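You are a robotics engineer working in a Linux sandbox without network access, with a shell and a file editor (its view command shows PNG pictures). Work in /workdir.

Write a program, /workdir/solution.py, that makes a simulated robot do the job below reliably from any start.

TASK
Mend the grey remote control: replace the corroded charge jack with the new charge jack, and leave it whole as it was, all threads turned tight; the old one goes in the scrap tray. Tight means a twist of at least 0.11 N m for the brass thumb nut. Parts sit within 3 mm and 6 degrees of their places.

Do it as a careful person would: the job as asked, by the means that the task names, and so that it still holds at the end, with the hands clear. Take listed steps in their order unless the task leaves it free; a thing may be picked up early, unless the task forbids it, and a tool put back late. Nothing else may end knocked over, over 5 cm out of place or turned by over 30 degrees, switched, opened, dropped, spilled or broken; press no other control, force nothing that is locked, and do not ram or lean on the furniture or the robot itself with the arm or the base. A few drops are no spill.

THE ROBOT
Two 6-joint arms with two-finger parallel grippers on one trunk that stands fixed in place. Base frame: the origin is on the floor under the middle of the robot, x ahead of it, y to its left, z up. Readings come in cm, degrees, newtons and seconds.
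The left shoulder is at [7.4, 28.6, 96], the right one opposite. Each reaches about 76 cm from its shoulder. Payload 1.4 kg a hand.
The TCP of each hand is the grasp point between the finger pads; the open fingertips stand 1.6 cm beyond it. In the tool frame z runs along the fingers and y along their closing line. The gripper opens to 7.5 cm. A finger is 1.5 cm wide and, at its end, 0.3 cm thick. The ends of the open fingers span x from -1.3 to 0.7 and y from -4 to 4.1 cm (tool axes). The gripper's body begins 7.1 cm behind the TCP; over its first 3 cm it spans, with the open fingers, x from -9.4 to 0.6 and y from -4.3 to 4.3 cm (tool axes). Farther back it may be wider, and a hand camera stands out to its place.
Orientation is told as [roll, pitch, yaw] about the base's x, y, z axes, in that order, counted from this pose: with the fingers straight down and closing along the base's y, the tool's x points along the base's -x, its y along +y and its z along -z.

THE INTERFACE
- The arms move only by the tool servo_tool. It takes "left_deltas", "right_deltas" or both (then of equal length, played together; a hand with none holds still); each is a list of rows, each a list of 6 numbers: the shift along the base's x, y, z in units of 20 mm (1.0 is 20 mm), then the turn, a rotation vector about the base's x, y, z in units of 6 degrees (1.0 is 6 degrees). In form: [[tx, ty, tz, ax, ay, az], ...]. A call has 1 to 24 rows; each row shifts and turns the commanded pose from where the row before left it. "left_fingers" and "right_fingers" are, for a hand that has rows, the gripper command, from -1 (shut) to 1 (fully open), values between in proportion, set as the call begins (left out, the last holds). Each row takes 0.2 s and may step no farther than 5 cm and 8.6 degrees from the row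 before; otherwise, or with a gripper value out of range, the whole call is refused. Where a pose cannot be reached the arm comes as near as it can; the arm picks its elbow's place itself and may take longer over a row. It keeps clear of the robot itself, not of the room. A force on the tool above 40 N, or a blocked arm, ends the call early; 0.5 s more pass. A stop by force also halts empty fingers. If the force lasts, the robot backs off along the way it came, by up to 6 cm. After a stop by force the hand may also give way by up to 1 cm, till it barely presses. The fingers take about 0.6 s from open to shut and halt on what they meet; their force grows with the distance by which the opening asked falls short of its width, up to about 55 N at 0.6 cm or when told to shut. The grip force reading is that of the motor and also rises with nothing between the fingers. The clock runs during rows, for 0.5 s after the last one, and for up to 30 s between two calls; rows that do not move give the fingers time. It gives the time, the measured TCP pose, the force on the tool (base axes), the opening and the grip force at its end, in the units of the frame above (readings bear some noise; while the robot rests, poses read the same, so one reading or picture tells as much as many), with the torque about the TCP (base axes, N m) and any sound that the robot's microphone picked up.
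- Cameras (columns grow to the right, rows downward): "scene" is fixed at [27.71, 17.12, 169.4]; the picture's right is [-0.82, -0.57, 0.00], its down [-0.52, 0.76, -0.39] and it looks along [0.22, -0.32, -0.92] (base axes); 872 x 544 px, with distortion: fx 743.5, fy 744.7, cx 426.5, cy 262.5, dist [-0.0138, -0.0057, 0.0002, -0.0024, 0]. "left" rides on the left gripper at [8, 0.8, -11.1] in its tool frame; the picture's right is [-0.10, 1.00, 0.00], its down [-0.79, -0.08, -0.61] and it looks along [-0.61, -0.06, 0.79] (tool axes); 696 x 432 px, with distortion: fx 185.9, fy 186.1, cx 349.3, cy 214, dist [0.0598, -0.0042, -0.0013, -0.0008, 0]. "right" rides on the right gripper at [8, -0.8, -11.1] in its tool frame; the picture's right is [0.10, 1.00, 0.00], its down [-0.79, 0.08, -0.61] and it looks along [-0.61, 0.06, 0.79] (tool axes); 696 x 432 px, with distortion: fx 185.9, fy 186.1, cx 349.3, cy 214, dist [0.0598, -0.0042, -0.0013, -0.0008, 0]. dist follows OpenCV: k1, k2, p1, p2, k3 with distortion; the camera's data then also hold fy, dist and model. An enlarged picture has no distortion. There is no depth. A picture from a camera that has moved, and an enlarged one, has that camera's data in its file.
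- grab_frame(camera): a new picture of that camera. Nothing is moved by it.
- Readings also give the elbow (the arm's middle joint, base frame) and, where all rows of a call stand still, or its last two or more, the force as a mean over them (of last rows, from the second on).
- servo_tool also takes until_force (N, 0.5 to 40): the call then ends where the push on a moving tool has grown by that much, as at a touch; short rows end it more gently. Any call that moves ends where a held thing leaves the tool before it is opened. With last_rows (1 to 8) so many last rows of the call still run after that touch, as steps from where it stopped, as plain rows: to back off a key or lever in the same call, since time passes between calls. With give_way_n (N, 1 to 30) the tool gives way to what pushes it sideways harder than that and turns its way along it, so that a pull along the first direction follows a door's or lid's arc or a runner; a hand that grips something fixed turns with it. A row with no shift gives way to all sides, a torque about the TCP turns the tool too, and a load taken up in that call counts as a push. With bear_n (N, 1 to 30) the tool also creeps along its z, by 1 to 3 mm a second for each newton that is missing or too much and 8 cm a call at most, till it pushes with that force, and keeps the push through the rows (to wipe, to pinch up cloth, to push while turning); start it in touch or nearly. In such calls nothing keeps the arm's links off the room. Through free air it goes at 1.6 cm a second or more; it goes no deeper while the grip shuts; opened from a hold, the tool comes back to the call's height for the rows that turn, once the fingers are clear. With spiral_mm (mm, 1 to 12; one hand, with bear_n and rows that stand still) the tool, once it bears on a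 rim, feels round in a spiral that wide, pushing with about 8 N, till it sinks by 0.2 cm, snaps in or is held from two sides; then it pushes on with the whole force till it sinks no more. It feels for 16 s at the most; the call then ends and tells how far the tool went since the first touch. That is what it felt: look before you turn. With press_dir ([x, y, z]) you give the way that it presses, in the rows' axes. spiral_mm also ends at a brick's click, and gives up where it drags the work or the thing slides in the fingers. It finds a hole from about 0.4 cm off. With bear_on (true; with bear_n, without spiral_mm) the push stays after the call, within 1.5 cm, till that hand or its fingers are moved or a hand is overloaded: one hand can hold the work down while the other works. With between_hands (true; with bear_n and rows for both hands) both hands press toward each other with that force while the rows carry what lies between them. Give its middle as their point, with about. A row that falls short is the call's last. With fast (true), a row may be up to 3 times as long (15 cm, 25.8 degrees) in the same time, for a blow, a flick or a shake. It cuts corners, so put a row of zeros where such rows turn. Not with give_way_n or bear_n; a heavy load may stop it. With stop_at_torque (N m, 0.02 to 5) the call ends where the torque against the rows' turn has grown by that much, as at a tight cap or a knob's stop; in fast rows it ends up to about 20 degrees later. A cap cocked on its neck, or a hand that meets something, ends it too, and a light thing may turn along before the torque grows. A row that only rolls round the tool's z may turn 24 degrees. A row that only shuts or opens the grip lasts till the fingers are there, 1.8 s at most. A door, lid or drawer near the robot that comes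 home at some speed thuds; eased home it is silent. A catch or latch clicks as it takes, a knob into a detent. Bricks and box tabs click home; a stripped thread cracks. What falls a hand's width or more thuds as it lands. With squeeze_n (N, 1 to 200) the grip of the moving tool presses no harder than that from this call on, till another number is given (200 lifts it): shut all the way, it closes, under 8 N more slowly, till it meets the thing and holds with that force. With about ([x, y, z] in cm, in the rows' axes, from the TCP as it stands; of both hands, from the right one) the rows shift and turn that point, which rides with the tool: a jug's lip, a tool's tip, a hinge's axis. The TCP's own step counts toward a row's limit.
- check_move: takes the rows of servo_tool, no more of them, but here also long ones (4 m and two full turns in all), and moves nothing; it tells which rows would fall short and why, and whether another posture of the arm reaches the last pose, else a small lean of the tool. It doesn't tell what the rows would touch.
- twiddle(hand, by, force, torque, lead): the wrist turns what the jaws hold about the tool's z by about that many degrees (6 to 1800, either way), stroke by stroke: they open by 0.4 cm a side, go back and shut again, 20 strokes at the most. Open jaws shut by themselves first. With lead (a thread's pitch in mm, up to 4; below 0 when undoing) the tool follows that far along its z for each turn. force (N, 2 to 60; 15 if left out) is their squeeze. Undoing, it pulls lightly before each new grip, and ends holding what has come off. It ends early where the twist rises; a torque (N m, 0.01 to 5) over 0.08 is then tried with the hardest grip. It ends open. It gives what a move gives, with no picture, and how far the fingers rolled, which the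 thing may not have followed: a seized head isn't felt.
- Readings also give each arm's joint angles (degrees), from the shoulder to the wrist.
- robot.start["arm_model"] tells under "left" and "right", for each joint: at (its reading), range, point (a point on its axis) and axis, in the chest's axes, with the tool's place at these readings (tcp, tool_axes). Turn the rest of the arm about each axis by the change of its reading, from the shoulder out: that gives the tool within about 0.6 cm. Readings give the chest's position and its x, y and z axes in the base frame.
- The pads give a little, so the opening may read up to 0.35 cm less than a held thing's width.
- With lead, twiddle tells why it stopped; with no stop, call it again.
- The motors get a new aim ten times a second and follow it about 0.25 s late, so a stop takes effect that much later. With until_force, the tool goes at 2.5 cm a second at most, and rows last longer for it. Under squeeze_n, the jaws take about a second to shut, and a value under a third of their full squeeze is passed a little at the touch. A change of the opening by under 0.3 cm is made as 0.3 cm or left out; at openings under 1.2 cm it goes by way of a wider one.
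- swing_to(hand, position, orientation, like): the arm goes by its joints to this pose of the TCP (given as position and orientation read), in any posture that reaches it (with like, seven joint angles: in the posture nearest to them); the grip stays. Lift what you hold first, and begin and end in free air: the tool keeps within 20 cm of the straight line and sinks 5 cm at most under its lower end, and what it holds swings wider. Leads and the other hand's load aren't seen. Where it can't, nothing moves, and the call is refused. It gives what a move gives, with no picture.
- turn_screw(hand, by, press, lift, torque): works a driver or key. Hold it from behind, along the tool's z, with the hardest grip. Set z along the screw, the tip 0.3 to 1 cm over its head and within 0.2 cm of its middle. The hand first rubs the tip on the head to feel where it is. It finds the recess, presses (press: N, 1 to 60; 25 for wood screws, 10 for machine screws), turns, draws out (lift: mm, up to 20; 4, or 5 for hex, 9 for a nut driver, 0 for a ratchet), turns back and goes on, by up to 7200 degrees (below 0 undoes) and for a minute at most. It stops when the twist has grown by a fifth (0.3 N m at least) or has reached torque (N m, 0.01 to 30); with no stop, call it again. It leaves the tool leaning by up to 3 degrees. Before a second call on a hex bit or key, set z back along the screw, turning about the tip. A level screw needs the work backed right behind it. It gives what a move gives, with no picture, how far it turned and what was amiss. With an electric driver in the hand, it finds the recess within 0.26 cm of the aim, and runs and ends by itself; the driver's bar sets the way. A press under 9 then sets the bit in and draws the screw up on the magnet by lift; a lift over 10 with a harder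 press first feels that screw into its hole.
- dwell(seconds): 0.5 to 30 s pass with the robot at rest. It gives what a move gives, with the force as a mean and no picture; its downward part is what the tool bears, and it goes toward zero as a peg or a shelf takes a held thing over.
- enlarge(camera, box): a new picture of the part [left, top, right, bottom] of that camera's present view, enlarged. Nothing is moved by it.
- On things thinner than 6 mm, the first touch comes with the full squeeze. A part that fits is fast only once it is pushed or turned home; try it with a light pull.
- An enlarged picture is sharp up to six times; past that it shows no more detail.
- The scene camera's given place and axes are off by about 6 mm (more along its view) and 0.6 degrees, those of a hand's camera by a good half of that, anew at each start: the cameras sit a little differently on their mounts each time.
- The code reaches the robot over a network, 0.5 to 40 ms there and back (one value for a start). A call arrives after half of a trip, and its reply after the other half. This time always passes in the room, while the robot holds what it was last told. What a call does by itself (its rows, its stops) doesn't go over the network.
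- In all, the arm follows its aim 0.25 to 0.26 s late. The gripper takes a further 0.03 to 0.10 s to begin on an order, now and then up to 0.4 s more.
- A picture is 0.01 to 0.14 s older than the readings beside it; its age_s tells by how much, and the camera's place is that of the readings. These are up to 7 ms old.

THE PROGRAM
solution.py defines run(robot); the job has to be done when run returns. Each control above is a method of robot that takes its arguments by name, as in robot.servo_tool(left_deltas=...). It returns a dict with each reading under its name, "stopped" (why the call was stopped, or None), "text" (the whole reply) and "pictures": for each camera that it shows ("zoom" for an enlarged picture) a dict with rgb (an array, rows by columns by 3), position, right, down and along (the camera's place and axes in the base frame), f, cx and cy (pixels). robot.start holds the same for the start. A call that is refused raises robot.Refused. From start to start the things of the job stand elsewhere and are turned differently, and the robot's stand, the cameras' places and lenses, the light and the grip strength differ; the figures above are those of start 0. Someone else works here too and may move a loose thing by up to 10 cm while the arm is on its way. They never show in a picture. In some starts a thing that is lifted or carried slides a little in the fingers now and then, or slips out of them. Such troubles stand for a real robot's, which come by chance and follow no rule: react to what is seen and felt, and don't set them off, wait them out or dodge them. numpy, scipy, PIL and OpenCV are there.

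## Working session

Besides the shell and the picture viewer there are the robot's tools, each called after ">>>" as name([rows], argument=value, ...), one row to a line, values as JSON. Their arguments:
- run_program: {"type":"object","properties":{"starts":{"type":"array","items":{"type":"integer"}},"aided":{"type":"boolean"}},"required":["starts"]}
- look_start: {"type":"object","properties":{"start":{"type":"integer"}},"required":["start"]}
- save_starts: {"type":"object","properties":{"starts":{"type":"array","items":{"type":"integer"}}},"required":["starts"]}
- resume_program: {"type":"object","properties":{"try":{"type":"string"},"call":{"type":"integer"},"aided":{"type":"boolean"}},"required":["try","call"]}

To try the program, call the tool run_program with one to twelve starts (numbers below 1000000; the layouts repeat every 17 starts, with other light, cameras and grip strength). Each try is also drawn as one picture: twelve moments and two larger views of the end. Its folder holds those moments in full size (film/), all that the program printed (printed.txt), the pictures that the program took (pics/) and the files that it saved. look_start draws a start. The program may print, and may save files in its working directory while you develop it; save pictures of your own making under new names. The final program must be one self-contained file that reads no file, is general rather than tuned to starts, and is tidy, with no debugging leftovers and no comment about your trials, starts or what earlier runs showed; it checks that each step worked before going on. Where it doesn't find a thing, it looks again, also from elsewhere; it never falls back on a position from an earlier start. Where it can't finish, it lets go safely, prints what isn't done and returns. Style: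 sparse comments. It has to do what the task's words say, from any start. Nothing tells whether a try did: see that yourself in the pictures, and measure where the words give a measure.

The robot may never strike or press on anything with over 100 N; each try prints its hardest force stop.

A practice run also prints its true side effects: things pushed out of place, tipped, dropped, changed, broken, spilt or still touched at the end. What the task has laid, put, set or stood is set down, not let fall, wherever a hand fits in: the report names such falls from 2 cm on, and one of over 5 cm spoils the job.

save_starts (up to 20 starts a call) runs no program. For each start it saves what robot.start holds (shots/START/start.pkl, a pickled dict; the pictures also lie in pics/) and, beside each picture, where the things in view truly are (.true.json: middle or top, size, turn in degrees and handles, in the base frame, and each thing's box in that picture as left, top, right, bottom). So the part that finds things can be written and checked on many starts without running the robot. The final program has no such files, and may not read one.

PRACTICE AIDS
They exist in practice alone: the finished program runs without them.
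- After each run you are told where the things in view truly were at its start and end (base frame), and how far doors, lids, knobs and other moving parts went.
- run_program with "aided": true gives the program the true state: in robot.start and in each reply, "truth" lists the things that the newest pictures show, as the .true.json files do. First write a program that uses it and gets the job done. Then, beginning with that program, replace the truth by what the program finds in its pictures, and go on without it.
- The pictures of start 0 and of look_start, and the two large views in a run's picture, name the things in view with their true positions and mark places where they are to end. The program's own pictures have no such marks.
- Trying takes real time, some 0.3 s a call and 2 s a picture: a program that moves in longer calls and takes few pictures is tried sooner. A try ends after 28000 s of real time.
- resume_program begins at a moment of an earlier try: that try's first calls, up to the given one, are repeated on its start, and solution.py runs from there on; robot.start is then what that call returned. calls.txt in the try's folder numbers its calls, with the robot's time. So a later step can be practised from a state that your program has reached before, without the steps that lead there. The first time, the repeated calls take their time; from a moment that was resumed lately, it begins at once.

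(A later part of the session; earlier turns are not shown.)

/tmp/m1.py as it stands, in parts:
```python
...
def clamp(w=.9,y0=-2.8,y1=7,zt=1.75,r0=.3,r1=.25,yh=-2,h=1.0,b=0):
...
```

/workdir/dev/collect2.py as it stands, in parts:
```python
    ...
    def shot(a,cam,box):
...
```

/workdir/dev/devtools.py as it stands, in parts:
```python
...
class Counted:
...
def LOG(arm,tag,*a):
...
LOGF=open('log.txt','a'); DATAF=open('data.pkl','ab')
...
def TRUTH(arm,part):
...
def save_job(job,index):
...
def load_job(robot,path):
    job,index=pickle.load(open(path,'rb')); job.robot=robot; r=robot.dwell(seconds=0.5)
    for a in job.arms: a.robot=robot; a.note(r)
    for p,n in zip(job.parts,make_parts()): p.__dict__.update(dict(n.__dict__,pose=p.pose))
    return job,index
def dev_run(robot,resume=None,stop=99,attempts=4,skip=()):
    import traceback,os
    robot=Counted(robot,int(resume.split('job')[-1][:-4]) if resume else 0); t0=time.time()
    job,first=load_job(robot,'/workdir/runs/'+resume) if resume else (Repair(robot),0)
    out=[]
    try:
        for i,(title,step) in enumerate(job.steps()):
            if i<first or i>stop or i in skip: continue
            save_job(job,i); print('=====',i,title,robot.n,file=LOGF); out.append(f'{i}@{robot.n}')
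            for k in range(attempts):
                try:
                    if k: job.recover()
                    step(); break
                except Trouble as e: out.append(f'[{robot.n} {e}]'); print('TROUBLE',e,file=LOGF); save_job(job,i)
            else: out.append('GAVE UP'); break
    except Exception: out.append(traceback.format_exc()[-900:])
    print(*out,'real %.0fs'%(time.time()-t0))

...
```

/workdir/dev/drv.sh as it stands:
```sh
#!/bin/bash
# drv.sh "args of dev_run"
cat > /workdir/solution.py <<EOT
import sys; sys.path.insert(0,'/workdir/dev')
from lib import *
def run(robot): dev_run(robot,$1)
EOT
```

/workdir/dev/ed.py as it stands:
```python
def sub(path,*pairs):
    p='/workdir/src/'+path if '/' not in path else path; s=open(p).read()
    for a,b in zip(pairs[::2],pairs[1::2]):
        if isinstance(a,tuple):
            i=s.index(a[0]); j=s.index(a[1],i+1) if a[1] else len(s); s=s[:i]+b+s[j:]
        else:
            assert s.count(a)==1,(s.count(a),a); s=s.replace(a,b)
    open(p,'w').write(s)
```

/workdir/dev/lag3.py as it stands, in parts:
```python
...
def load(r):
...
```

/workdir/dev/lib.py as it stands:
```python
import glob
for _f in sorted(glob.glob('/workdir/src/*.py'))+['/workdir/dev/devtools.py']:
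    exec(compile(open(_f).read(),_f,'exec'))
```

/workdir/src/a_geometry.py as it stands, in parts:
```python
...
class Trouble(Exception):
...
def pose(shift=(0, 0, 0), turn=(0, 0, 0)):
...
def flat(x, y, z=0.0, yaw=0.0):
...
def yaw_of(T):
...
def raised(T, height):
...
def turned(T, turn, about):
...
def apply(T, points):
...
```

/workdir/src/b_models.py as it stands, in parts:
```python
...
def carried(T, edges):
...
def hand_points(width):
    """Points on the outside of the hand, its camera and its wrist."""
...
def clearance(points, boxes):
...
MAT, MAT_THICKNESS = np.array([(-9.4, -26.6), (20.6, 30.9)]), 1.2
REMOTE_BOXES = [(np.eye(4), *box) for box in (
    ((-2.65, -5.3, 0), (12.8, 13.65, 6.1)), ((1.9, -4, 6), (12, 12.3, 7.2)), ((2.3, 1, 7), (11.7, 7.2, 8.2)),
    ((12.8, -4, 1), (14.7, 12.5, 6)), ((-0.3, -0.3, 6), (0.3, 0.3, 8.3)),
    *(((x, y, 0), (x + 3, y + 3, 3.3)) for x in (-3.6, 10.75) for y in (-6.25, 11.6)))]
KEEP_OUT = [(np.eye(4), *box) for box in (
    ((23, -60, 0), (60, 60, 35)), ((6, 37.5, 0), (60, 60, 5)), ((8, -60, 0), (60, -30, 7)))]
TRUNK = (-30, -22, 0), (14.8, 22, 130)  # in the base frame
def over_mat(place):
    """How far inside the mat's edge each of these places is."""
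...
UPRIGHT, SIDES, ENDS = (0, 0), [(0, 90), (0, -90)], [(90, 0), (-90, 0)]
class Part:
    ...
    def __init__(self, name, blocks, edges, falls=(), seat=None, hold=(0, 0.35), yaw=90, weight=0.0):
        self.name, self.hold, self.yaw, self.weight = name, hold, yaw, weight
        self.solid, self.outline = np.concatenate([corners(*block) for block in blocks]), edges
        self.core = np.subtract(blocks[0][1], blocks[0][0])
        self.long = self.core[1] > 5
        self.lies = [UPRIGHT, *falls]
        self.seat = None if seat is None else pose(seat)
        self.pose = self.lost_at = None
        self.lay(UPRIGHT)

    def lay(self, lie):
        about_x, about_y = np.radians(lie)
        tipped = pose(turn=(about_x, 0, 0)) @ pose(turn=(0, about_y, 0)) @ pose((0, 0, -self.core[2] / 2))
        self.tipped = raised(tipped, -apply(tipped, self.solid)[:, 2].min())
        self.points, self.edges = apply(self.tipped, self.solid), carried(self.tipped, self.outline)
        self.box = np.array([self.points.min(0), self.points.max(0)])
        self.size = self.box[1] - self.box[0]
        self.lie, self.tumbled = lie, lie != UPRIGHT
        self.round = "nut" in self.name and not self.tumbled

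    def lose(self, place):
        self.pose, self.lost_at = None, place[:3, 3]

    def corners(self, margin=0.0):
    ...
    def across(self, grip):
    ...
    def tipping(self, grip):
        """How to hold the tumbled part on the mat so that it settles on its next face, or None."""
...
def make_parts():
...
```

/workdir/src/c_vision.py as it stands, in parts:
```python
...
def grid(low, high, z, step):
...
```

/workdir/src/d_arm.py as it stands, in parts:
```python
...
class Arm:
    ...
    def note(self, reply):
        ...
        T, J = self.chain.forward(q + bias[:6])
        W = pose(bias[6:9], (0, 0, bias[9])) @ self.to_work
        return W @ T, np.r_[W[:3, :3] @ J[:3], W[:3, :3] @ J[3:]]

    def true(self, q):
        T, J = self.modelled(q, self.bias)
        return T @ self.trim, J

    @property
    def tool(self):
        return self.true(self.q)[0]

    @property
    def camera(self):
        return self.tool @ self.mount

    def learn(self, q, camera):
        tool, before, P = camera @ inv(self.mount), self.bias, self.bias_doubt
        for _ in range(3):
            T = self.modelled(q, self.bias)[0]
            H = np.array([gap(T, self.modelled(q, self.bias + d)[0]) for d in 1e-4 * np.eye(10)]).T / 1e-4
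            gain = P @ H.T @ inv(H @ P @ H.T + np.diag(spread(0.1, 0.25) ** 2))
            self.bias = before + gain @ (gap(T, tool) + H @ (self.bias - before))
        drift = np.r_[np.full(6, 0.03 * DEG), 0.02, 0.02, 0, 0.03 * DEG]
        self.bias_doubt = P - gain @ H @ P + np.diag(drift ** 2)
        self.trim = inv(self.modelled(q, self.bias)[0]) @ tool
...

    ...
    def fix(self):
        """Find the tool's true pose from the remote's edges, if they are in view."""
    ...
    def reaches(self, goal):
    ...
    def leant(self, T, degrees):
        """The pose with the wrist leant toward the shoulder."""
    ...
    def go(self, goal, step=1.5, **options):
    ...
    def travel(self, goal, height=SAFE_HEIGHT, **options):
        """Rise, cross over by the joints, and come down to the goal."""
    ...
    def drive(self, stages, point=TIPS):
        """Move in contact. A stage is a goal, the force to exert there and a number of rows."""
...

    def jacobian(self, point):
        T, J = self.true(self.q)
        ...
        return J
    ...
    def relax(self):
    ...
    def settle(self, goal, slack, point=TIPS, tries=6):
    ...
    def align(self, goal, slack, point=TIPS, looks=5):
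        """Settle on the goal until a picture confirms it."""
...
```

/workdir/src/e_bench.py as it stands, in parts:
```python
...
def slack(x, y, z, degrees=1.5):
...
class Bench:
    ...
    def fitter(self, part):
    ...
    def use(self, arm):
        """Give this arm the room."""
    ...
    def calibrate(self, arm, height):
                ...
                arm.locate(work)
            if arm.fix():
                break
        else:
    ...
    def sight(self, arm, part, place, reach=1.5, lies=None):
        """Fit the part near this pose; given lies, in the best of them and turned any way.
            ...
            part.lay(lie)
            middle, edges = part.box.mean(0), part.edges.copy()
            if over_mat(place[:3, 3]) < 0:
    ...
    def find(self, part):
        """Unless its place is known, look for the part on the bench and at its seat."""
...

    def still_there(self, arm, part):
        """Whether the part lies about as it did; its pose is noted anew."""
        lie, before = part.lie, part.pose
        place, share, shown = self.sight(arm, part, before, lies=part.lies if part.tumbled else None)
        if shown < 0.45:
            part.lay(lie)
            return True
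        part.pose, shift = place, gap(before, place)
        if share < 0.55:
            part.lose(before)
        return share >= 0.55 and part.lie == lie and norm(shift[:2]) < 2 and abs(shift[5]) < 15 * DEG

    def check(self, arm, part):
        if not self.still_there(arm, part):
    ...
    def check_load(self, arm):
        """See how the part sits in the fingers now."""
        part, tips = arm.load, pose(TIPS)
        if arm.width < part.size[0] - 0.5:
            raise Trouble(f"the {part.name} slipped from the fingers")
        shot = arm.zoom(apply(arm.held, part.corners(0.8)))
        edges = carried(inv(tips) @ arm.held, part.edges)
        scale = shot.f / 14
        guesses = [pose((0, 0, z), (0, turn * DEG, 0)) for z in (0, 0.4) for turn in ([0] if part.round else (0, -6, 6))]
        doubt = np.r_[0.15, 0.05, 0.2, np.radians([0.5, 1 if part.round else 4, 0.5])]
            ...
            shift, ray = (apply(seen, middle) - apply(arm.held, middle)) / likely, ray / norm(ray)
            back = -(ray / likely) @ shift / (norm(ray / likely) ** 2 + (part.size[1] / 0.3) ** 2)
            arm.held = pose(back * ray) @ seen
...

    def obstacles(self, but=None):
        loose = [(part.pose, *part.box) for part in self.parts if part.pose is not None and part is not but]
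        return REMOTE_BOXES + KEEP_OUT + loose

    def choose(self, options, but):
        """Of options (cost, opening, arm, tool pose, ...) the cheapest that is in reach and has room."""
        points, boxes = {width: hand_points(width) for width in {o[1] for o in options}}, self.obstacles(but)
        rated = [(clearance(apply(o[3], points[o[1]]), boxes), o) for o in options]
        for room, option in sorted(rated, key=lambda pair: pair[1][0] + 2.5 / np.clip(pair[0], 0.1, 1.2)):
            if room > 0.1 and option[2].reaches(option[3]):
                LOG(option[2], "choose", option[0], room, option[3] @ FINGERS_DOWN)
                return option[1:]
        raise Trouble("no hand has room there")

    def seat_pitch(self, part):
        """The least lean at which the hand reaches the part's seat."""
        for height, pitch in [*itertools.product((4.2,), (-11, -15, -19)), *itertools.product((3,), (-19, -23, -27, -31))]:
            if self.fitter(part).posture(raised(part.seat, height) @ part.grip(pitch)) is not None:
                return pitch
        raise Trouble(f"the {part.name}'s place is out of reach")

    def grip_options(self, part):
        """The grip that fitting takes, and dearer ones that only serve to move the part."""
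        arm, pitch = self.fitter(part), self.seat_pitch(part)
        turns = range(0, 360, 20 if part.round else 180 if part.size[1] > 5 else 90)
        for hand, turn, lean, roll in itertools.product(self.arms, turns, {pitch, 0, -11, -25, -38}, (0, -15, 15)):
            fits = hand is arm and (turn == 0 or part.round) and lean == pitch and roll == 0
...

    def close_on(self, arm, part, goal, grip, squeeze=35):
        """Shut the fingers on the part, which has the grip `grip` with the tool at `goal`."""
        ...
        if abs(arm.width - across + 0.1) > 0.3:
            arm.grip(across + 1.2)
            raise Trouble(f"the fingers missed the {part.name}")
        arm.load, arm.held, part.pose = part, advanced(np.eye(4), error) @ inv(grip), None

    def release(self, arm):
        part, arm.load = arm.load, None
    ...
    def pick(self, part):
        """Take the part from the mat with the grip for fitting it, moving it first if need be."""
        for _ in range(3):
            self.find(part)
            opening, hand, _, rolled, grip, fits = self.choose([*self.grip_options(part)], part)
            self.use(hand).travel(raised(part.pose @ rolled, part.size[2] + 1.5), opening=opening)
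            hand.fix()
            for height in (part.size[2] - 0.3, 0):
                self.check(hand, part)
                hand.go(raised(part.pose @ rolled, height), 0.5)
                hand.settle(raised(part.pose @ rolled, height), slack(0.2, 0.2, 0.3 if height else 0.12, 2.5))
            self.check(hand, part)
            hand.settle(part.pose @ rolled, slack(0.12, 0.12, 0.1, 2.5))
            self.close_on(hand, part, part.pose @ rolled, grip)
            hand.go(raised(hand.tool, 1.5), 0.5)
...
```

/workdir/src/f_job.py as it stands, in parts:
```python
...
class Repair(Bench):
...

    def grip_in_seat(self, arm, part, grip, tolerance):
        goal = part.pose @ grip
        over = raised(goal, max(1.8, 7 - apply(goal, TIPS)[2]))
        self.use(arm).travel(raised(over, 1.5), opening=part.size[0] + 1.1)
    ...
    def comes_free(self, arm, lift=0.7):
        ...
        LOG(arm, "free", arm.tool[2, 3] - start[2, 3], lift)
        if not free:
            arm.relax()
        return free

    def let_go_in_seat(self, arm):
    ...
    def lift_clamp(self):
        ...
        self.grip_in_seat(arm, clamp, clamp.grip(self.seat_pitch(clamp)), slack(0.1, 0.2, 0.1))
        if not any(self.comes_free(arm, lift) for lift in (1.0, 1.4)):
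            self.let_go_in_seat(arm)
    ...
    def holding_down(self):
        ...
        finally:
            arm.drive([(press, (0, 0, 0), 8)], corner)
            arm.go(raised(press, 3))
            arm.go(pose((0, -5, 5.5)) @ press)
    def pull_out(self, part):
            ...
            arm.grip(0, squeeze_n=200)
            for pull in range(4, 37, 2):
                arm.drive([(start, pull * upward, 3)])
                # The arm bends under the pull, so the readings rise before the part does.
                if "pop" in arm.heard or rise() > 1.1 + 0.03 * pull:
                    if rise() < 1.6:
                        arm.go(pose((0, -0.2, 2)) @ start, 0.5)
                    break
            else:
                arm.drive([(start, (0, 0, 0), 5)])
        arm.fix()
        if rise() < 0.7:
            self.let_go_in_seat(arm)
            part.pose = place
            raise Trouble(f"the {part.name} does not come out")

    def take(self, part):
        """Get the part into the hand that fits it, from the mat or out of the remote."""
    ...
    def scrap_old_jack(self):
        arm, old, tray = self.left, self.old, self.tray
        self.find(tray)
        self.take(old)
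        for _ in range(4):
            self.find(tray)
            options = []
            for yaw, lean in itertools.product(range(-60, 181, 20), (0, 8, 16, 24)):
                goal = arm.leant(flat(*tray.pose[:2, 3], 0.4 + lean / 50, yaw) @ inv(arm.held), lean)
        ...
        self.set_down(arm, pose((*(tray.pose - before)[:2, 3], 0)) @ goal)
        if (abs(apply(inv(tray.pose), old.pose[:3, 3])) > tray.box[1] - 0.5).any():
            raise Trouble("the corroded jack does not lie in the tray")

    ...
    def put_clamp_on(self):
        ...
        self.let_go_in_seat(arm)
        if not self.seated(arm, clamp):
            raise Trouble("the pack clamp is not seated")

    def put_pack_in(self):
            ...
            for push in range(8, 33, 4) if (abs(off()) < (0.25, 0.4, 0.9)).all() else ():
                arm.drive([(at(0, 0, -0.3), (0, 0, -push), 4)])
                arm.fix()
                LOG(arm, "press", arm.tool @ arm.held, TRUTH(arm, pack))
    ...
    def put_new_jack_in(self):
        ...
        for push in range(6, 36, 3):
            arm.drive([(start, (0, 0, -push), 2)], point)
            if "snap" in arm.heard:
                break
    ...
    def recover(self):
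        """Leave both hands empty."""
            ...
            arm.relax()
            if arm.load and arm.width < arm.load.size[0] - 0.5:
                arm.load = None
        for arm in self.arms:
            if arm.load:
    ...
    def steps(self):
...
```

```bash
cd /workdir && python - <<'E'
import sys; sys.path.insert(0,'dev')
from ed import sub
sub('b_models.py',
'''self.solid, self.outline = np''','''self.solid, self.drawing = np''',
'''self.points, self.edges = apply(self.tipped, self.solid), carried(self.tipped, self.outline)''',
'''self.points, self.marked = apply(self.tipped, self.solid), carried(self.tipped, self.drawing)''',
'''        self.round = "nut" in self.name and not self.tumbled
''','''        self.round = "nut" in self.name and not self.tumbled
        # Marks that were out of sight may be on any face, so a tumbled part is followed by its outline.
        self.edges = self.marked[self.marked[:, 3].any(1)] if self.tumbled else self.marked
''')
sub('e_bench.py',
'''part.box.mean(0), part.edges.copy()''','''part.box.mean(0), np.copy(part.marked if lies else part.edges)''',
('''    def still_there(''','''    def check(self'''),
'''    def still_there(self, arm, part):
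        """Whether the part lies about where it was; its pose is noted anew."""
        place, share, shown = self.sight(arm, part, part.pose)
        if shown < 0.45:
            return True
        if share < 0.55:
            part.lose(part.pose)
            return False
        part.pose, shift = place, gap(part.pose, place)
        return norm(shift[:2]) < 2 and abs(shift[5]) < 15 * DEG

''',
'''        if arm.width < part.size[0] - 0.5:
''','''        if arm.empty:
''',
'''for z in (0, 0.4) for turn in ([0] if part.round else (0, -6, 6))]''','''for z in (0, 0.4, -0.4) for turn in turns]''',
'''        scale = shot.f / 14
''','''        scale, turns = shot.f / 14, [0] if part.round else (0, -6, 6)
''',
'''(part.size[1] / 0.3)''','''(part.size.max() / 0.3)''',
('''    def obstacles(''','''    def seat_pitch('''),
'''    def obstacles(self, but=None):
        loose = [(part.pose, *part.box) for part in self.parts if part.pose is not None and part is not but]
        if but is not None and but.pose[2, 3] < -0.6:
            loose.append((np.eye(4), (*MAT[0], -MAT_THICKNESS), (*MAT[1], -0.2)))
        return REMOTE_BOXES + KEEP_OUT + [(self.left.to_work, *TRUNK)] + loose

    def choose(self, options, but=None, least=0.1, proviso=lambda option: True):
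        """Of options (cost, opening, arm, tool pose, ...) the cheapest that is in reach and has room.

        A pose that was chosen before is dearer, as it may not have worked.
        """
        points, boxes = {width: hand_points(width) for width in {o[1] for o in options}}, self.obstacles(but)
        rated = []
        for option in options:
            cost, opening, _, tool = option[:4]
            room = clearance(apply(tool, points[opening]), boxes)
            repeats = sum((abs(tool - T) < (0.1, 0.1, 0.1, 2)).all() for T in self.chosen)
            rated.append((cost + repeats ** 2 / 2 + 2.5 / np.clip(room, 0.1, 1 + least), room, option))
        for _, room, option in sorted(rated, key=lambda entry: entry[0]):
            if room > least and option[2].reaches(option[3]) and proviso(option):
                LOG(option[2], "choose", option[0], room, option[3] @ FINGERS_DOWN)
                self.chosen.append(option[3])
                return option[1:]
        raise Trouble("no hand has room there")

''',
('''    def grip_options(''','''    def close_on('''),
'''    def useful_grips(self, part):
        """The hands, leans and turns that serve to fit the part or, if it has tumbled, to tip it back."""
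        if part is self.old:
            return [*itertools.product([self.left], (0, -11, -25), range(0, 360, 90))]
        if part.tumbled:
            grips = itertools.product((0, -11, -25), (0, 180)) if part.long else itertools.product((33, -38), range(0, 360, 90))
            return [(arm, *grip) for grip in grips if part.tipping(part.grip(*grip)) is not None for arm in self.arms]
        return [(self.fitter(part), self.seat_pitch(part), turn) for turn in (range(0, 360, 20) if part.round else [0])]

    def grip_options(self, part):
        """The useful grips, and dearer ones that only serve to move the part."""
        useful = self.useful_grips(part)
        turns = range(0, 360, 20 if part.round else 180 if part.long else 90)
        leans = {0, -11, -25, -38, *(lean for _, lean, _ in useful)}
        for hand, lean, turn, roll in itertools.product(self.arms, leans, turns, (0, -15, 15)):
            serves = (hand, lean, turn) in useful and roll == 0
            grip = part.grip(lean, turn)
            axis = flat(0, 0, 0, part.yaw + turn)[:3, 0]
            tips = apply(grip, TIPS)
            rolled = turned(raised(grip, max(0, abs(roll) / 22 - tips[2])), axis * roll * DEG, tips)
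            cost = abs(yaw_of(part.pose @ grip) - part.yaw) / 300 if serves else 3 + abs(lean + 11) / 40 + abs(roll) / 20
            yield cost, part.across(grip) + 1.4, hand, part.pose @ rolled, rolled, grip, serves

''',
'''            arm.grip(across + 1.2)
''','''            arm.grip(across + 1.2)
            part.lose(part.pose)
''',
('''    def release(''',None),
'''    def release(self, arm, room=1.1):
        part, arm.load = arm.load, None
        part.pose = arm.tool @ arm.held
        arm.relax()
        arm.grip(arm.width + room)
        return part

    def pick(self, part):
        """Take the part from the bench with the grip for fitting it; first move or tip it if need be."""
        for _ in range(7):
            self.find(part)
            opening, hand, _, rolled, grip, serves = self.choose([*self.grip_options(part)], part)
            self.use(hand).travel(raised(part.pose @ rolled, part.size[2] + 1.5), opening=opening)
            hand.fix()
            for height in (part.size[2] - 0.3, 0):
                self.check(hand, part)
                hand.go(raised(part.pose @ rolled, height), 0.5)
                hand.settle(raised(part.pose @ rolled, height), slack(0.2, 0.2, 0.3 if height else 0.12, 2.5))
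            self.check(hand, part)
            hand.settle(part.pose @ rolled, slack(0.12, 0.12, 0.1, 2.5))
            self.close_on(hand, part, part.pose @ rolled, grip)
            hand.go(raised(hand.tool, 1.5), 0.5)
            self.check_load(hand)
            if not serves:
                self.park(hand)
            elif part.tumbled and part is not self.old:
                self.tip_over(hand, part.tipping(grip))
            else:
                return
        raise Trouble(f"the {part.name} could not be gripped the right way")

    def lower(self, arm, goal):
        """Bring the held part down till the bench takes it."""
        arm.travel(raised(goal, 2))
        meant = goal @ arm.held
        self.check_load(arm)
        goal = pose((meant - goal @ arm.held)[:3, 3]) @ goal
        arm.align(raised(goal, 2), slack(0.3, 0.3, 0.4, 2), looks=1)
        for depth in (0.7, 1.3, 1.9):
            arm.go(raised(goal, -depth), 0.35)
            if arm.tool[2, 3] > goal[2, 3] - depth + 0.35:
                break

    def set_down(self, arm, goal):
        self.lower(arm, goal)
        part = self.release(arm)
        part.pose = flat(*part.pose[:3, 3], yaw_of(part.pose))
        arm.go(raised(arm.tool, part.size[2] + 0.5), 0.6)
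        place, share, shown = self.sight(arm, part, part.pose)
        if share > 0.55 and shown > 0.45:
            part.pose = place

    def free_spot(self, arm, grip, proviso=lambda option: True):
        """A tool pose that stands the held part on the mat with this grip."""
        part, boxes, options = arm.load, self.obstacles(), []
        liked = {self.nut: (4, -15), self.clamp: (-4, -19), self.pack: (-6, 22)}.get(part, (-1, 22))
        body = np.concatenate(np.linspace(part.corners(), part.corners()[::-1], 5))
        spots = grid((-7, -22), (17, 29), 0, 1 + part.tumbled).reshape(-1, 3)
        spots = spots[norm((spots - apply(arm.to_work, arm.chain.points[0]))[:, :2], axis=1) < 60]
        for spot, yaw in itertools.product(spots, range(-180, 180, 20) if part.tumbled else range(-90, 91, 30)):
            place = flat(*spot, yaw)
            outline = apply(place, body)
            inside = over_mat(outline).min()
            room = min(clearance(outline, boxes), 5) if inside > (1 if part.tumbled else -2.2) else 0
            if room > 1 + part.tumbled:
                cost = norm(spot[:2] - liked) / 10 + abs(yaw) / 40 * (not part.tumbled) + 6 / room - min(inside, 1) / 3
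                options.append((cost, round(arm.width + 1.6, 1), arm, place @ grip, place))
        return self.choose(sorted(options, key=lambda option: option[0])[:1500], None, 0.6, proviso)[2]

    def park(self, arm):
        """Set the held part down where it can be taken with a useful grip."""
        part, boxes = arm.load, self.obstacles()
        takers = [(hand, part.grip(*grip)) for hand, *grip in self.useful_grips(part)[:1 if part.round else None]]
        points = hand_points(part.across(takers[0][1]) + 1.6)
        can_be_taken = lambda option: any(
            clearance(apply(option[4] @ grip, points), boxes) > 0.8 and hand.reaches(option[4] @ grip)
            for hand, grip in takers)
        self.set_down(self.use(arm), self.free_spot(arm, inv(arm.held), can_be_taken))

    def tip_over(self, arm, tipping):
        self.lower(arm, self.free_spot(arm, tipping @ inv(arm.held)))
        part = self.release(arm, 0.7 if arm.load.long else 1.4)
        part.lose(part.pose)
        if part.long:  # it leans on the lower finger
            arm.go(pose(arm.tool[:3, 2] * (-4, -4, -0.6)) @ arm.tool, 0.5)
        arm.go(raised(arm.tool, 3), 0.6)
''')
sub('d_arm.py','''    def learn(self, q, camera):''','''    @property
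    def empty(self):
        return not self.load or self.width < self.load.core.min() - 0.4

    def learn(self, q, camera):''')
sub('f_job.py',
'''    def grip_in_seat(self, arm, part, grip, tolerance):
        goal = part.pose @ grip
''','''    def grip_in_seat(self, arm, part, grip, tolerance):
        goal = raised(part.pose, max(0, part.seat[2, 3] - part.pose[2, 3])) @ grip
''',
'''        if not free:
            arm.relax()
''','''        if not free:
            arm.go(start, 0.25)
''',
'''for lift in (1.0, 1.4))''','''for lift in (1.0, 1.6))''',
('''            for pull in range(4, 37, 2):''','''        arm.fix()
        if rise() < 0.7:'''),
'''            for pull in range(4, 37, 2):
                jolted = not arm.bears([(start, pull * upward, 3)])
                # The arm bends under the pull, so the readings rise before the part does.
                if jolted or "pop" in arm.heard or rise() > 1.1 + 0.03 * pull:
                    if rise() < 1.6:
                        arm.go(pose((0, -0.2, 2)) @ start, 0.5)
                    break
            else:
                arm.drive([(start, (0, 0, 0), 5)])
''',
'''            arm.drive([(press, (0, 0, 0), 8)], corner)
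''','''            if arm.aim is not None:
                arm.bears([(press, (0, 0, 0), 8)], corner)
''',
'''        if rise() < 0.7:
            self.let_go_in_seat(arm)
''','''        if rise() < 0.7:
            arm.go(start, 0.25)
            self.let_go_in_seat(arm)
''',
'''        self.find(tray)
        self.take(old)
''','''        in_tray = lambda: (abs(apply(inv(tray.pose), old.pose[:3, 3])) < tray.box[1] - 0.5).all()
        self.find(tray)
        self.find(old)
        if in_tray():
            return
        self.take(old)
''',
'''        if (abs(apply(inv(tray.pose), old.pose[:3, 3])) > tray.box[1] - 0.5).any():
''','''        if not in_tray():
''',
'''itertools.product(range(-60, 181, 20), (0, 8, 16, 24))''','''itertools.product(range(-180, 180, 20), (0, 8, 16, 24))''',
'''        if not self.seated(arm, clamp):
            raise Trouble("the pack clamp is not seated")
''','''        for _ in range(3):
            seated = self.seated(arm, clamp)
            if clamp.pose is None or abs(yaw_of(clamp.pose)) < 3:
                break
            arm.go(at(0), 0.4)  # a light pinch sets it straight
            arm.align(at(0), slack(0.06, 0.2, 0.15), looks=3)
            arm.grip(0, squeeze_n=5)
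            arm.grip(arm.width + 1.1)
            arm.go(raised(arm.tool, 2.5), 0.5)
        if not seated:
            raise Trouble("the pack clamp is not seated")
''',
'''                arm.drive([(at(0, 0, -0.3), (0, 0, -push), 4)])
''','''                arm.bears([(at(0, 0, -0.3), (0, 0, -push), 4)])
''',
'''            arm.drive([(start, (0, 0, -push), 2)], point)
''','''            arm.bears([(start, (0, 0, -push), 2)], point)
''',
'''            if arm.load and arm.width < arm.load.size[0] - 0.5:
                arm.load = None
''','''            if arm.load and arm.empty:
                arm.load.lose(arm.tool @ arm.held)
                arm.load = None
''')
sub('d_arm.py','''    def jacobian(self, point):''','''    def bears(self, stages, point=TIPS):
        """Drive where a part may give suddenly; false if the jolt stopped the move."""
        with contextlib.suppress(Jolt):
            self.drive(stages, point)
            return True
        return False

    def jacobian(self, point):''')
sub('dev/devtools.py','''    for a in job.arms: a.robot=robot; a.note(r)
    for p,n in zip(job.parts,make_parts()): p.__dict__.update(dict(n.__dict__,pose=p.pose))
''','''    for a in job.arms: a.robot=robot; a.note(r); a.__dict__.setdefault('more_lag',np.zeros((2,6)))
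    job.left.other,job.right.other=job.right,job.left; job.__dict__.setdefault('chosen',[])
    for p,n in zip(job.parts,make_parts()):
        lie=getattr(p,'lie',UPRIGHT); p.__dict__.update(dict(n.__dict__,pose=p.pose,lost_at=getattr(p,'lost_at',None))); p.lay(lie)
''',
'''                    if k: job.recover()''','''                    if k or (i==first and resume): job.recover()''')
E
dev/drv.sh "'046_start21/job361.pkl',attempts=3,stop=6"; ls runs/046_start21/*.pkl
```

```text
runs/046_start21/data.pkl
runs/046_start21/job0.pkl
runs/046_start21/job141.pkl
runs/046_start21/job173.pkl
runs/046_start21/job21.pkl
runs/046_start21/job229.pkl
runs/046_start21/job298.pkl
runs/046_start21/job346.pkl
runs/046_start21/job361.pkl
runs/046_start21/job380.pkl
runs/046_start21/job399.pkl
runs/046_start21/job418.pkl
runs/046_start21/shots.pkl
```

>>> resume_program(try="046_start21", call=361, aided=true)

```text
start 21: the program ran to its end; ended at 678 s after 84 calls; force stops 0; side effects: none; picture: runs/048_start21/film.png
truly, at the start (base frame, cm): yellow battery pack middle [46.9, -7.0, 81.5], turned -90.0 degrees; red pack clamp middle [46.9, -13.3, 82.4], turned -90.0 degrees; new charge jack middle [43.5, 2.3, 75.9], turned 14.0 degrees; brass thumb nut middle [46.9, -15.4, 83.2], turned -90.0 degrees; scrap tray top [51.8, 10.2, 75.6], turned 36.0 degrees; grey remote control middle [52.9, -11.2, 79.4], turned -90.0 degrees; repair board middle [52.5, -13.2, 76.2], turned -90.0 degrees; scrap tray middle [51.8, 10.2, 76.1], turned 36.0 degrees
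truly, at the end (base frame, cm): yellow battery pack middle [46.8, -6.8, 81.5], turned -90.0 degrees; red pack clamp middle [42.9, -32.3, 76.1], turned -90.0 degrees; new charge jack middle [46.8, -2.8, 79.2], turned -90.0 degrees; brass thumb nut middle [50.8, -30.5, 75.9], turned 41.0 degrees; corroded charge jack middle [52.2, 9.3, 76.3], turned -90.0 degrees; scrap tray top [51.8, 10.3, 75.6], turned 36.0 degrees; grey remote control middle [52.8, -10.9, 79.4], turned -90.0 degrees; repair board middle [52.5, -13.1, 76.2], turned -90.0 degrees; scrap tray middle [51.8, 10.3, 76.1], turned 36.0 degrees; repair leaflet middle [83.5, -15.8, 87.3], turned -88.0 degrees; red tape gun middle [72.3, 25.9, 76.9], turned 2.0 degrees
truly, parts that move: brown carton right bottom flap turns from 90 (shut) to 0 (open) degrees: -0 at the start, -0 to -0 on the way, -0 at the end; brown carton back bottom flap turns from 90 (shut) to 0 (open) degrees: 0 at the start, 0 to 0 on the way, 0 at the end; brown carton right wall turns from 90 (shut) to 0 (open) degrees: 2 at the start, 2 to 2 on the way, 2 at the end; brown carton front bottom flap turns from 90 (shut) to 0 (open) degrees: 0 at the start, 0 to 0 on the way, 0 at the end; brown carton back wall turns from 90 (shut) to 0 (open) degrees: 178 at the start, 178 to 178 on the way, 178 at the end; brown carton right top flap turns from 90 (shut) to 0 (open) degrees: -0 at the start, -0 to -0 on the way, -0 at the end; brown carton back top flap turns from 90 (shut) to 0 (open) degrees: 0 at the start, 0 to 0 on the way, 0 at the end
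6@362 real 120s
```

```bash
cd /workdir && grep -v -E "nudge|anchor" runs/048_start21/log.txt | head -56 | cut -c1-170
```

```text
===== 6 put the battery pack back 362
367 l travel [0.41 -0.33 0.06 7.11 9.08 0.11] 
368 l fix [-0.18 -0.02 0.04 -0.22 0.26 -0.03] 0.87 401
370 l sight battery pack [-3.63 27.29 -0.02 -0.10 0.35 -16.51] 0.47 0.89  T(-3.70 27.17 -0.00 y-16 t90) (0, 0) -6.00
370 l sight battery pack [-3.81 26.82 0.51 0.09 0.83 -16.43] 0.82 0.79  T(-3.70 27.17 -0.00 y-16 t90) (0, 90) 36.00
370 l sight battery pack [-3.81 26.82 0.51 -0.06 -0.83 163.57] 0.82 0.79 T(-3.70 27.17 -0.00 y-16 t90) (0, -90) 36.00
370 l choose 0.05 2.27 [-3.76 26.80 4.11 -0.83 0.09 -106.43]
373 l travel [-0.18 0.07 -0.05 0.20 0.23 0.28] 
374 l fix [0.33 -0.05 0.07 0.20 0.11 0.04] 0.60 113
375 l fix [0.31 -0.01 0.13 0.09 0.10 0.09] 0.62 117
376 l sight battery pack [-3.56 27.44 0.49 0.30 0.81 -16.59] 0.85 1.00 T(-3.70 27.17 -0.00 y-16 t90) (0, 90) 50.00
377 l go [0.03 -0.11 0.09 -0.05 -0.05 0.13] 
378 l sight battery pack [-3.55 27.49 0.35 0.63 0.82 -16.67] 0.83 1.00 T(-3.70 27.17 -0.00 y-16 t90) (0, 90) 48.00
379 l go [0.03 0.03 -0.00 0.26 0.28 -0.15] 
380 l sight battery pack [-3.61 27.35 0.15 0.99 0.71 -16.91] 0.90 1.00 T(-3.70 27.17 -0.00 y-16 t90) (0, 90) 58.00
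382 l grip 2.81 31.30 
383 l go [0.07 -0.19 0.33 -0.27 -0.24 0.01] 
384 l load [-0.02 0.03 -0.05 0.07 0.36 -0.34] 0.78 51 [-3.68 27.54 1.38 1.63 1.16 -17.09] T(-3.90 27.27 1.10 y-16 t90)
384 l choose 1.38 2.20 [-7.94 23.04 2.96 60.07 -0.27 -71.14]
387 l travel [0.12 0.06 -0.05 0.14 0.21 -0.25] 
388 l load [0.01 0.03 -0.06 0.05 -1.02 -0.25] 0.87 53 [-5.15 23.92 3.33 -1.86 -60.08 21.11] T(-6.00 23.47 2.50 y19 t29)
389 l go [-0.06 -0.09 -0.80 -0.69 0.74 -0.08] 
391 l grip 3.51 0.40 
392 l go [0.01 0.00 0.06 -0.05 -0.10 0.10] 
393 l go [-0.04 0.03 0.04 -0.09 -0.03 -0.00] 
396 l travel [0.09 -0.19 -0.19 7.28 9.95 0.11] 
397 l fix [-0.09 0.04 0.02 -0.05 0.04 -0.11] 0.87 403
400 l sight battery pack [2.23 27.05 -1.33 0.14 0.02 18.93] 0.12 1.00  T(-6.60 23.37 -0.00 y20 t0) (0, 0) -100.00
400 l sight battery pack [2.34 27.23 -1.21 0.12 -0.02 19.95] 0.15 1.00  T(-6.60 23.37 -0.00 y20 t0) (0, 90) -58.00
400 l sight battery pack [1.24 31.57 -1.13 0.06 0.02 23.66] 0.07 1.00 T(-6.60 23.37 -0.00 y20 t0) (0, -90) -116.00
402 l travel [-0.03 0.08 -0.30 0.61 0.41 0.14] 
403 l fix [0.22 -0.08 -0.01 -0.15 -0.05 0.37] 0.83 351
405 l sight battery pack [-6.49 23.35 -0.13 0.21 -0.04 19.59] 0.80 1.00  T(-6.60 23.37 -0.00 y20 t0) (0, 0) 78.00
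405 l sight battery pack [-6.50 23.35 -0.17 -0.32 -0.67 -160.04] 0.55 1.00  T(-6.60 23.37 -0.00 y20 t0) (0, 90) 8.00
405 l sight battery pack [-6.48 23.33 -0.12 0.03 -0.75 -160.26] 0.68 1.00 T(-6.60 23.37 -0.00 y20 t0) (0, -90) 24.00
405 l choose 0.07 3.91 [-6.69 23.92 2.88 0.04 -22.79 -70.42]
408 l travel [-0.08 -0.12 0.06 0.39 0.19 0.05] 
409 l fix [0.62 -0.07 -0.42 -0.13 0.31 -0.57] 0.69 118
410 l fix [0.61 -0.07 -0.40 -0.12 0.30 -0.57] 0.69 117
411 l sight battery pack [-6.47 23.23 -0.21 0.23 -0.08 19.78] 0.95 1.00 T(-6.60 23.37 -0.00 y20 t0) (0, 0) 118.00
412 l go [-0.08 -0.00 0.03 0.07 -0.05 0.08] 
413 l sight battery pack [-6.47 23.19 -0.23 0.07 0.00 19.71] 0.95 0.98 T(-6.60 23.37 -0.00 y20 t0) (0, 0) 115.00
414 l go [0.15 -0.08 0.13 -0.01 -0.57 -0.15] 
416 l sight battery pack [-6.39 23.26 -0.22 0.02 -0.03 19.98] 0.89 0.95 T(-6.60 23.37 -0.00 y20 t0) (0, 0) 95.00
418 l grip 2.81 32.20 
419 l go [0.21 -0.13 0.14 -0.21 -0.28 -0.01] 
420 l load [0.06 0.02 -0.03 -0.45 -0.13 0.04] 0.95 102 [-6.63 23.45 1.16 0.20 0.55 20.41] T(-6.90 23.47 1.30 y20 t0)
423 l travel [-0.06 0.01 0.03 -0.06 -0.05 0.06] 
424 l fix [-0.26 -0.05 -0.08 0.29 -0.26 -0.10] 0.68 252
425 l load [0.03 -0.01 -0.02 -0.09 0.30 0.36] 0.85 90 [0.12 8.56 8.19 0.62 -0.48 -0.33] T(0.00 8.57 8.20 y-0 t0)
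426 l go [0.09 0.17 0.01 0.12 -0.02 0.10] 
427 l fix [0.01 -0.05 0.01 0.06 -0.12 -0.12] 0.60 219
429 l fix [-0.00 0.04 0.02 0.06 -0.04 0.02] 0.60 219
430 l go [-0.06 0.05 -0.04 0.15 0.31 -0.07] 
431 l fix [0.12 0.04 -0.05 -0.15 0.05 -0.15] 0.60 223
432 l drive [0.18 0.01 0.10 -0.11 -0.33 0.21] (0, 1.5, 0) [7.40 -7.30 -2.00] 2.81 
```

View /workdir/runs/048_start21/film.png

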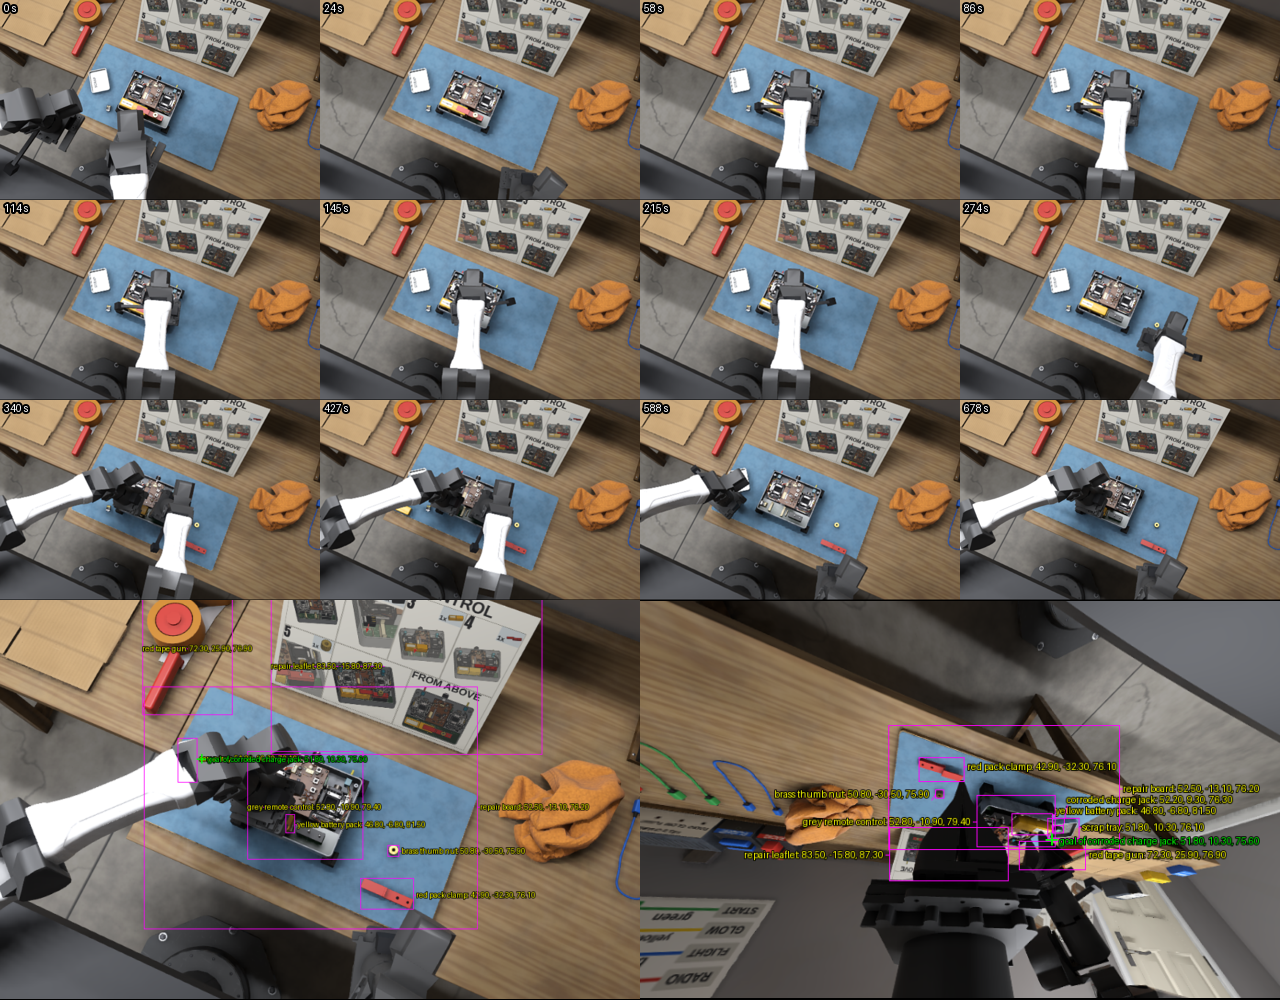

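```bash
cd /workdir && python - <<'E'
import sys; sys.path.insert(0,'dev')
from ed import sub
sub('e_bench.py','''        arm.travel(raised(goal, 2))
        meant''','''        arm.travel(raised(goal, 2.5))
        meant''','arm.align(raised(goal, 2), slack','arm.align(raised(goal, 2.5), slack','for depth in (0.7, 1.3, 1.9):','for depth in (0.7, 1.3, 1.9, 2.5):')
E
cat > dev/rig.py <<'E'
import sys; sys.path.insert(0,'/workdir/dev')
from lib import *
import traceback
def run(robot):
    robot=Counted(robot); job=Repair(robot); out=[]; rng=np.random.default_rng(int(robot.start['left_position'][0]*100))
    def att(tag,i,f):
        save_job(job,i); print('=====',tag,robot.n,file=LOGF); out.append(f'{tag}@{robot.n}')
        for k in range(4):
            try:
                if k: job.recover()
                f(); return True
            except Trouble as e: out.append(f'[{robot.n} {str(e)[:70]}]'); print('TROUBLE',e,file=LOGF); save_job(job,i)
        out.append('GAVE UP'); return False
    def drop(part,x,y):
        job.pick(part); arm=job.fitter(part)
        arm.travel(arm.leant(flat(x,y,7)@inv(arm.held),rng.uniform(25,45)))
        arm.grip(6); part.lose(arm.tool@arm.held); arm.load=None
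    S=job.steps()
    try:
        for i in range(5): assert att(i,i,S[i][1])
        for i,part,x,y in ((5,job.new,0,21),(6,job.pack,-2,22),(7,job.clamp,-1,-17),(8,job.nut,4,-15)):
            att('drop',i,lambda:drop(part,x,y))
            att(i,i,S[i][1]); out.append(TRUTH(job.left,part))
    except Exception: out.append(traceback.format_exc()[-700:])
    print(*out)
E
cp dev/rig.py solution.py
```

```text
(no output)
```

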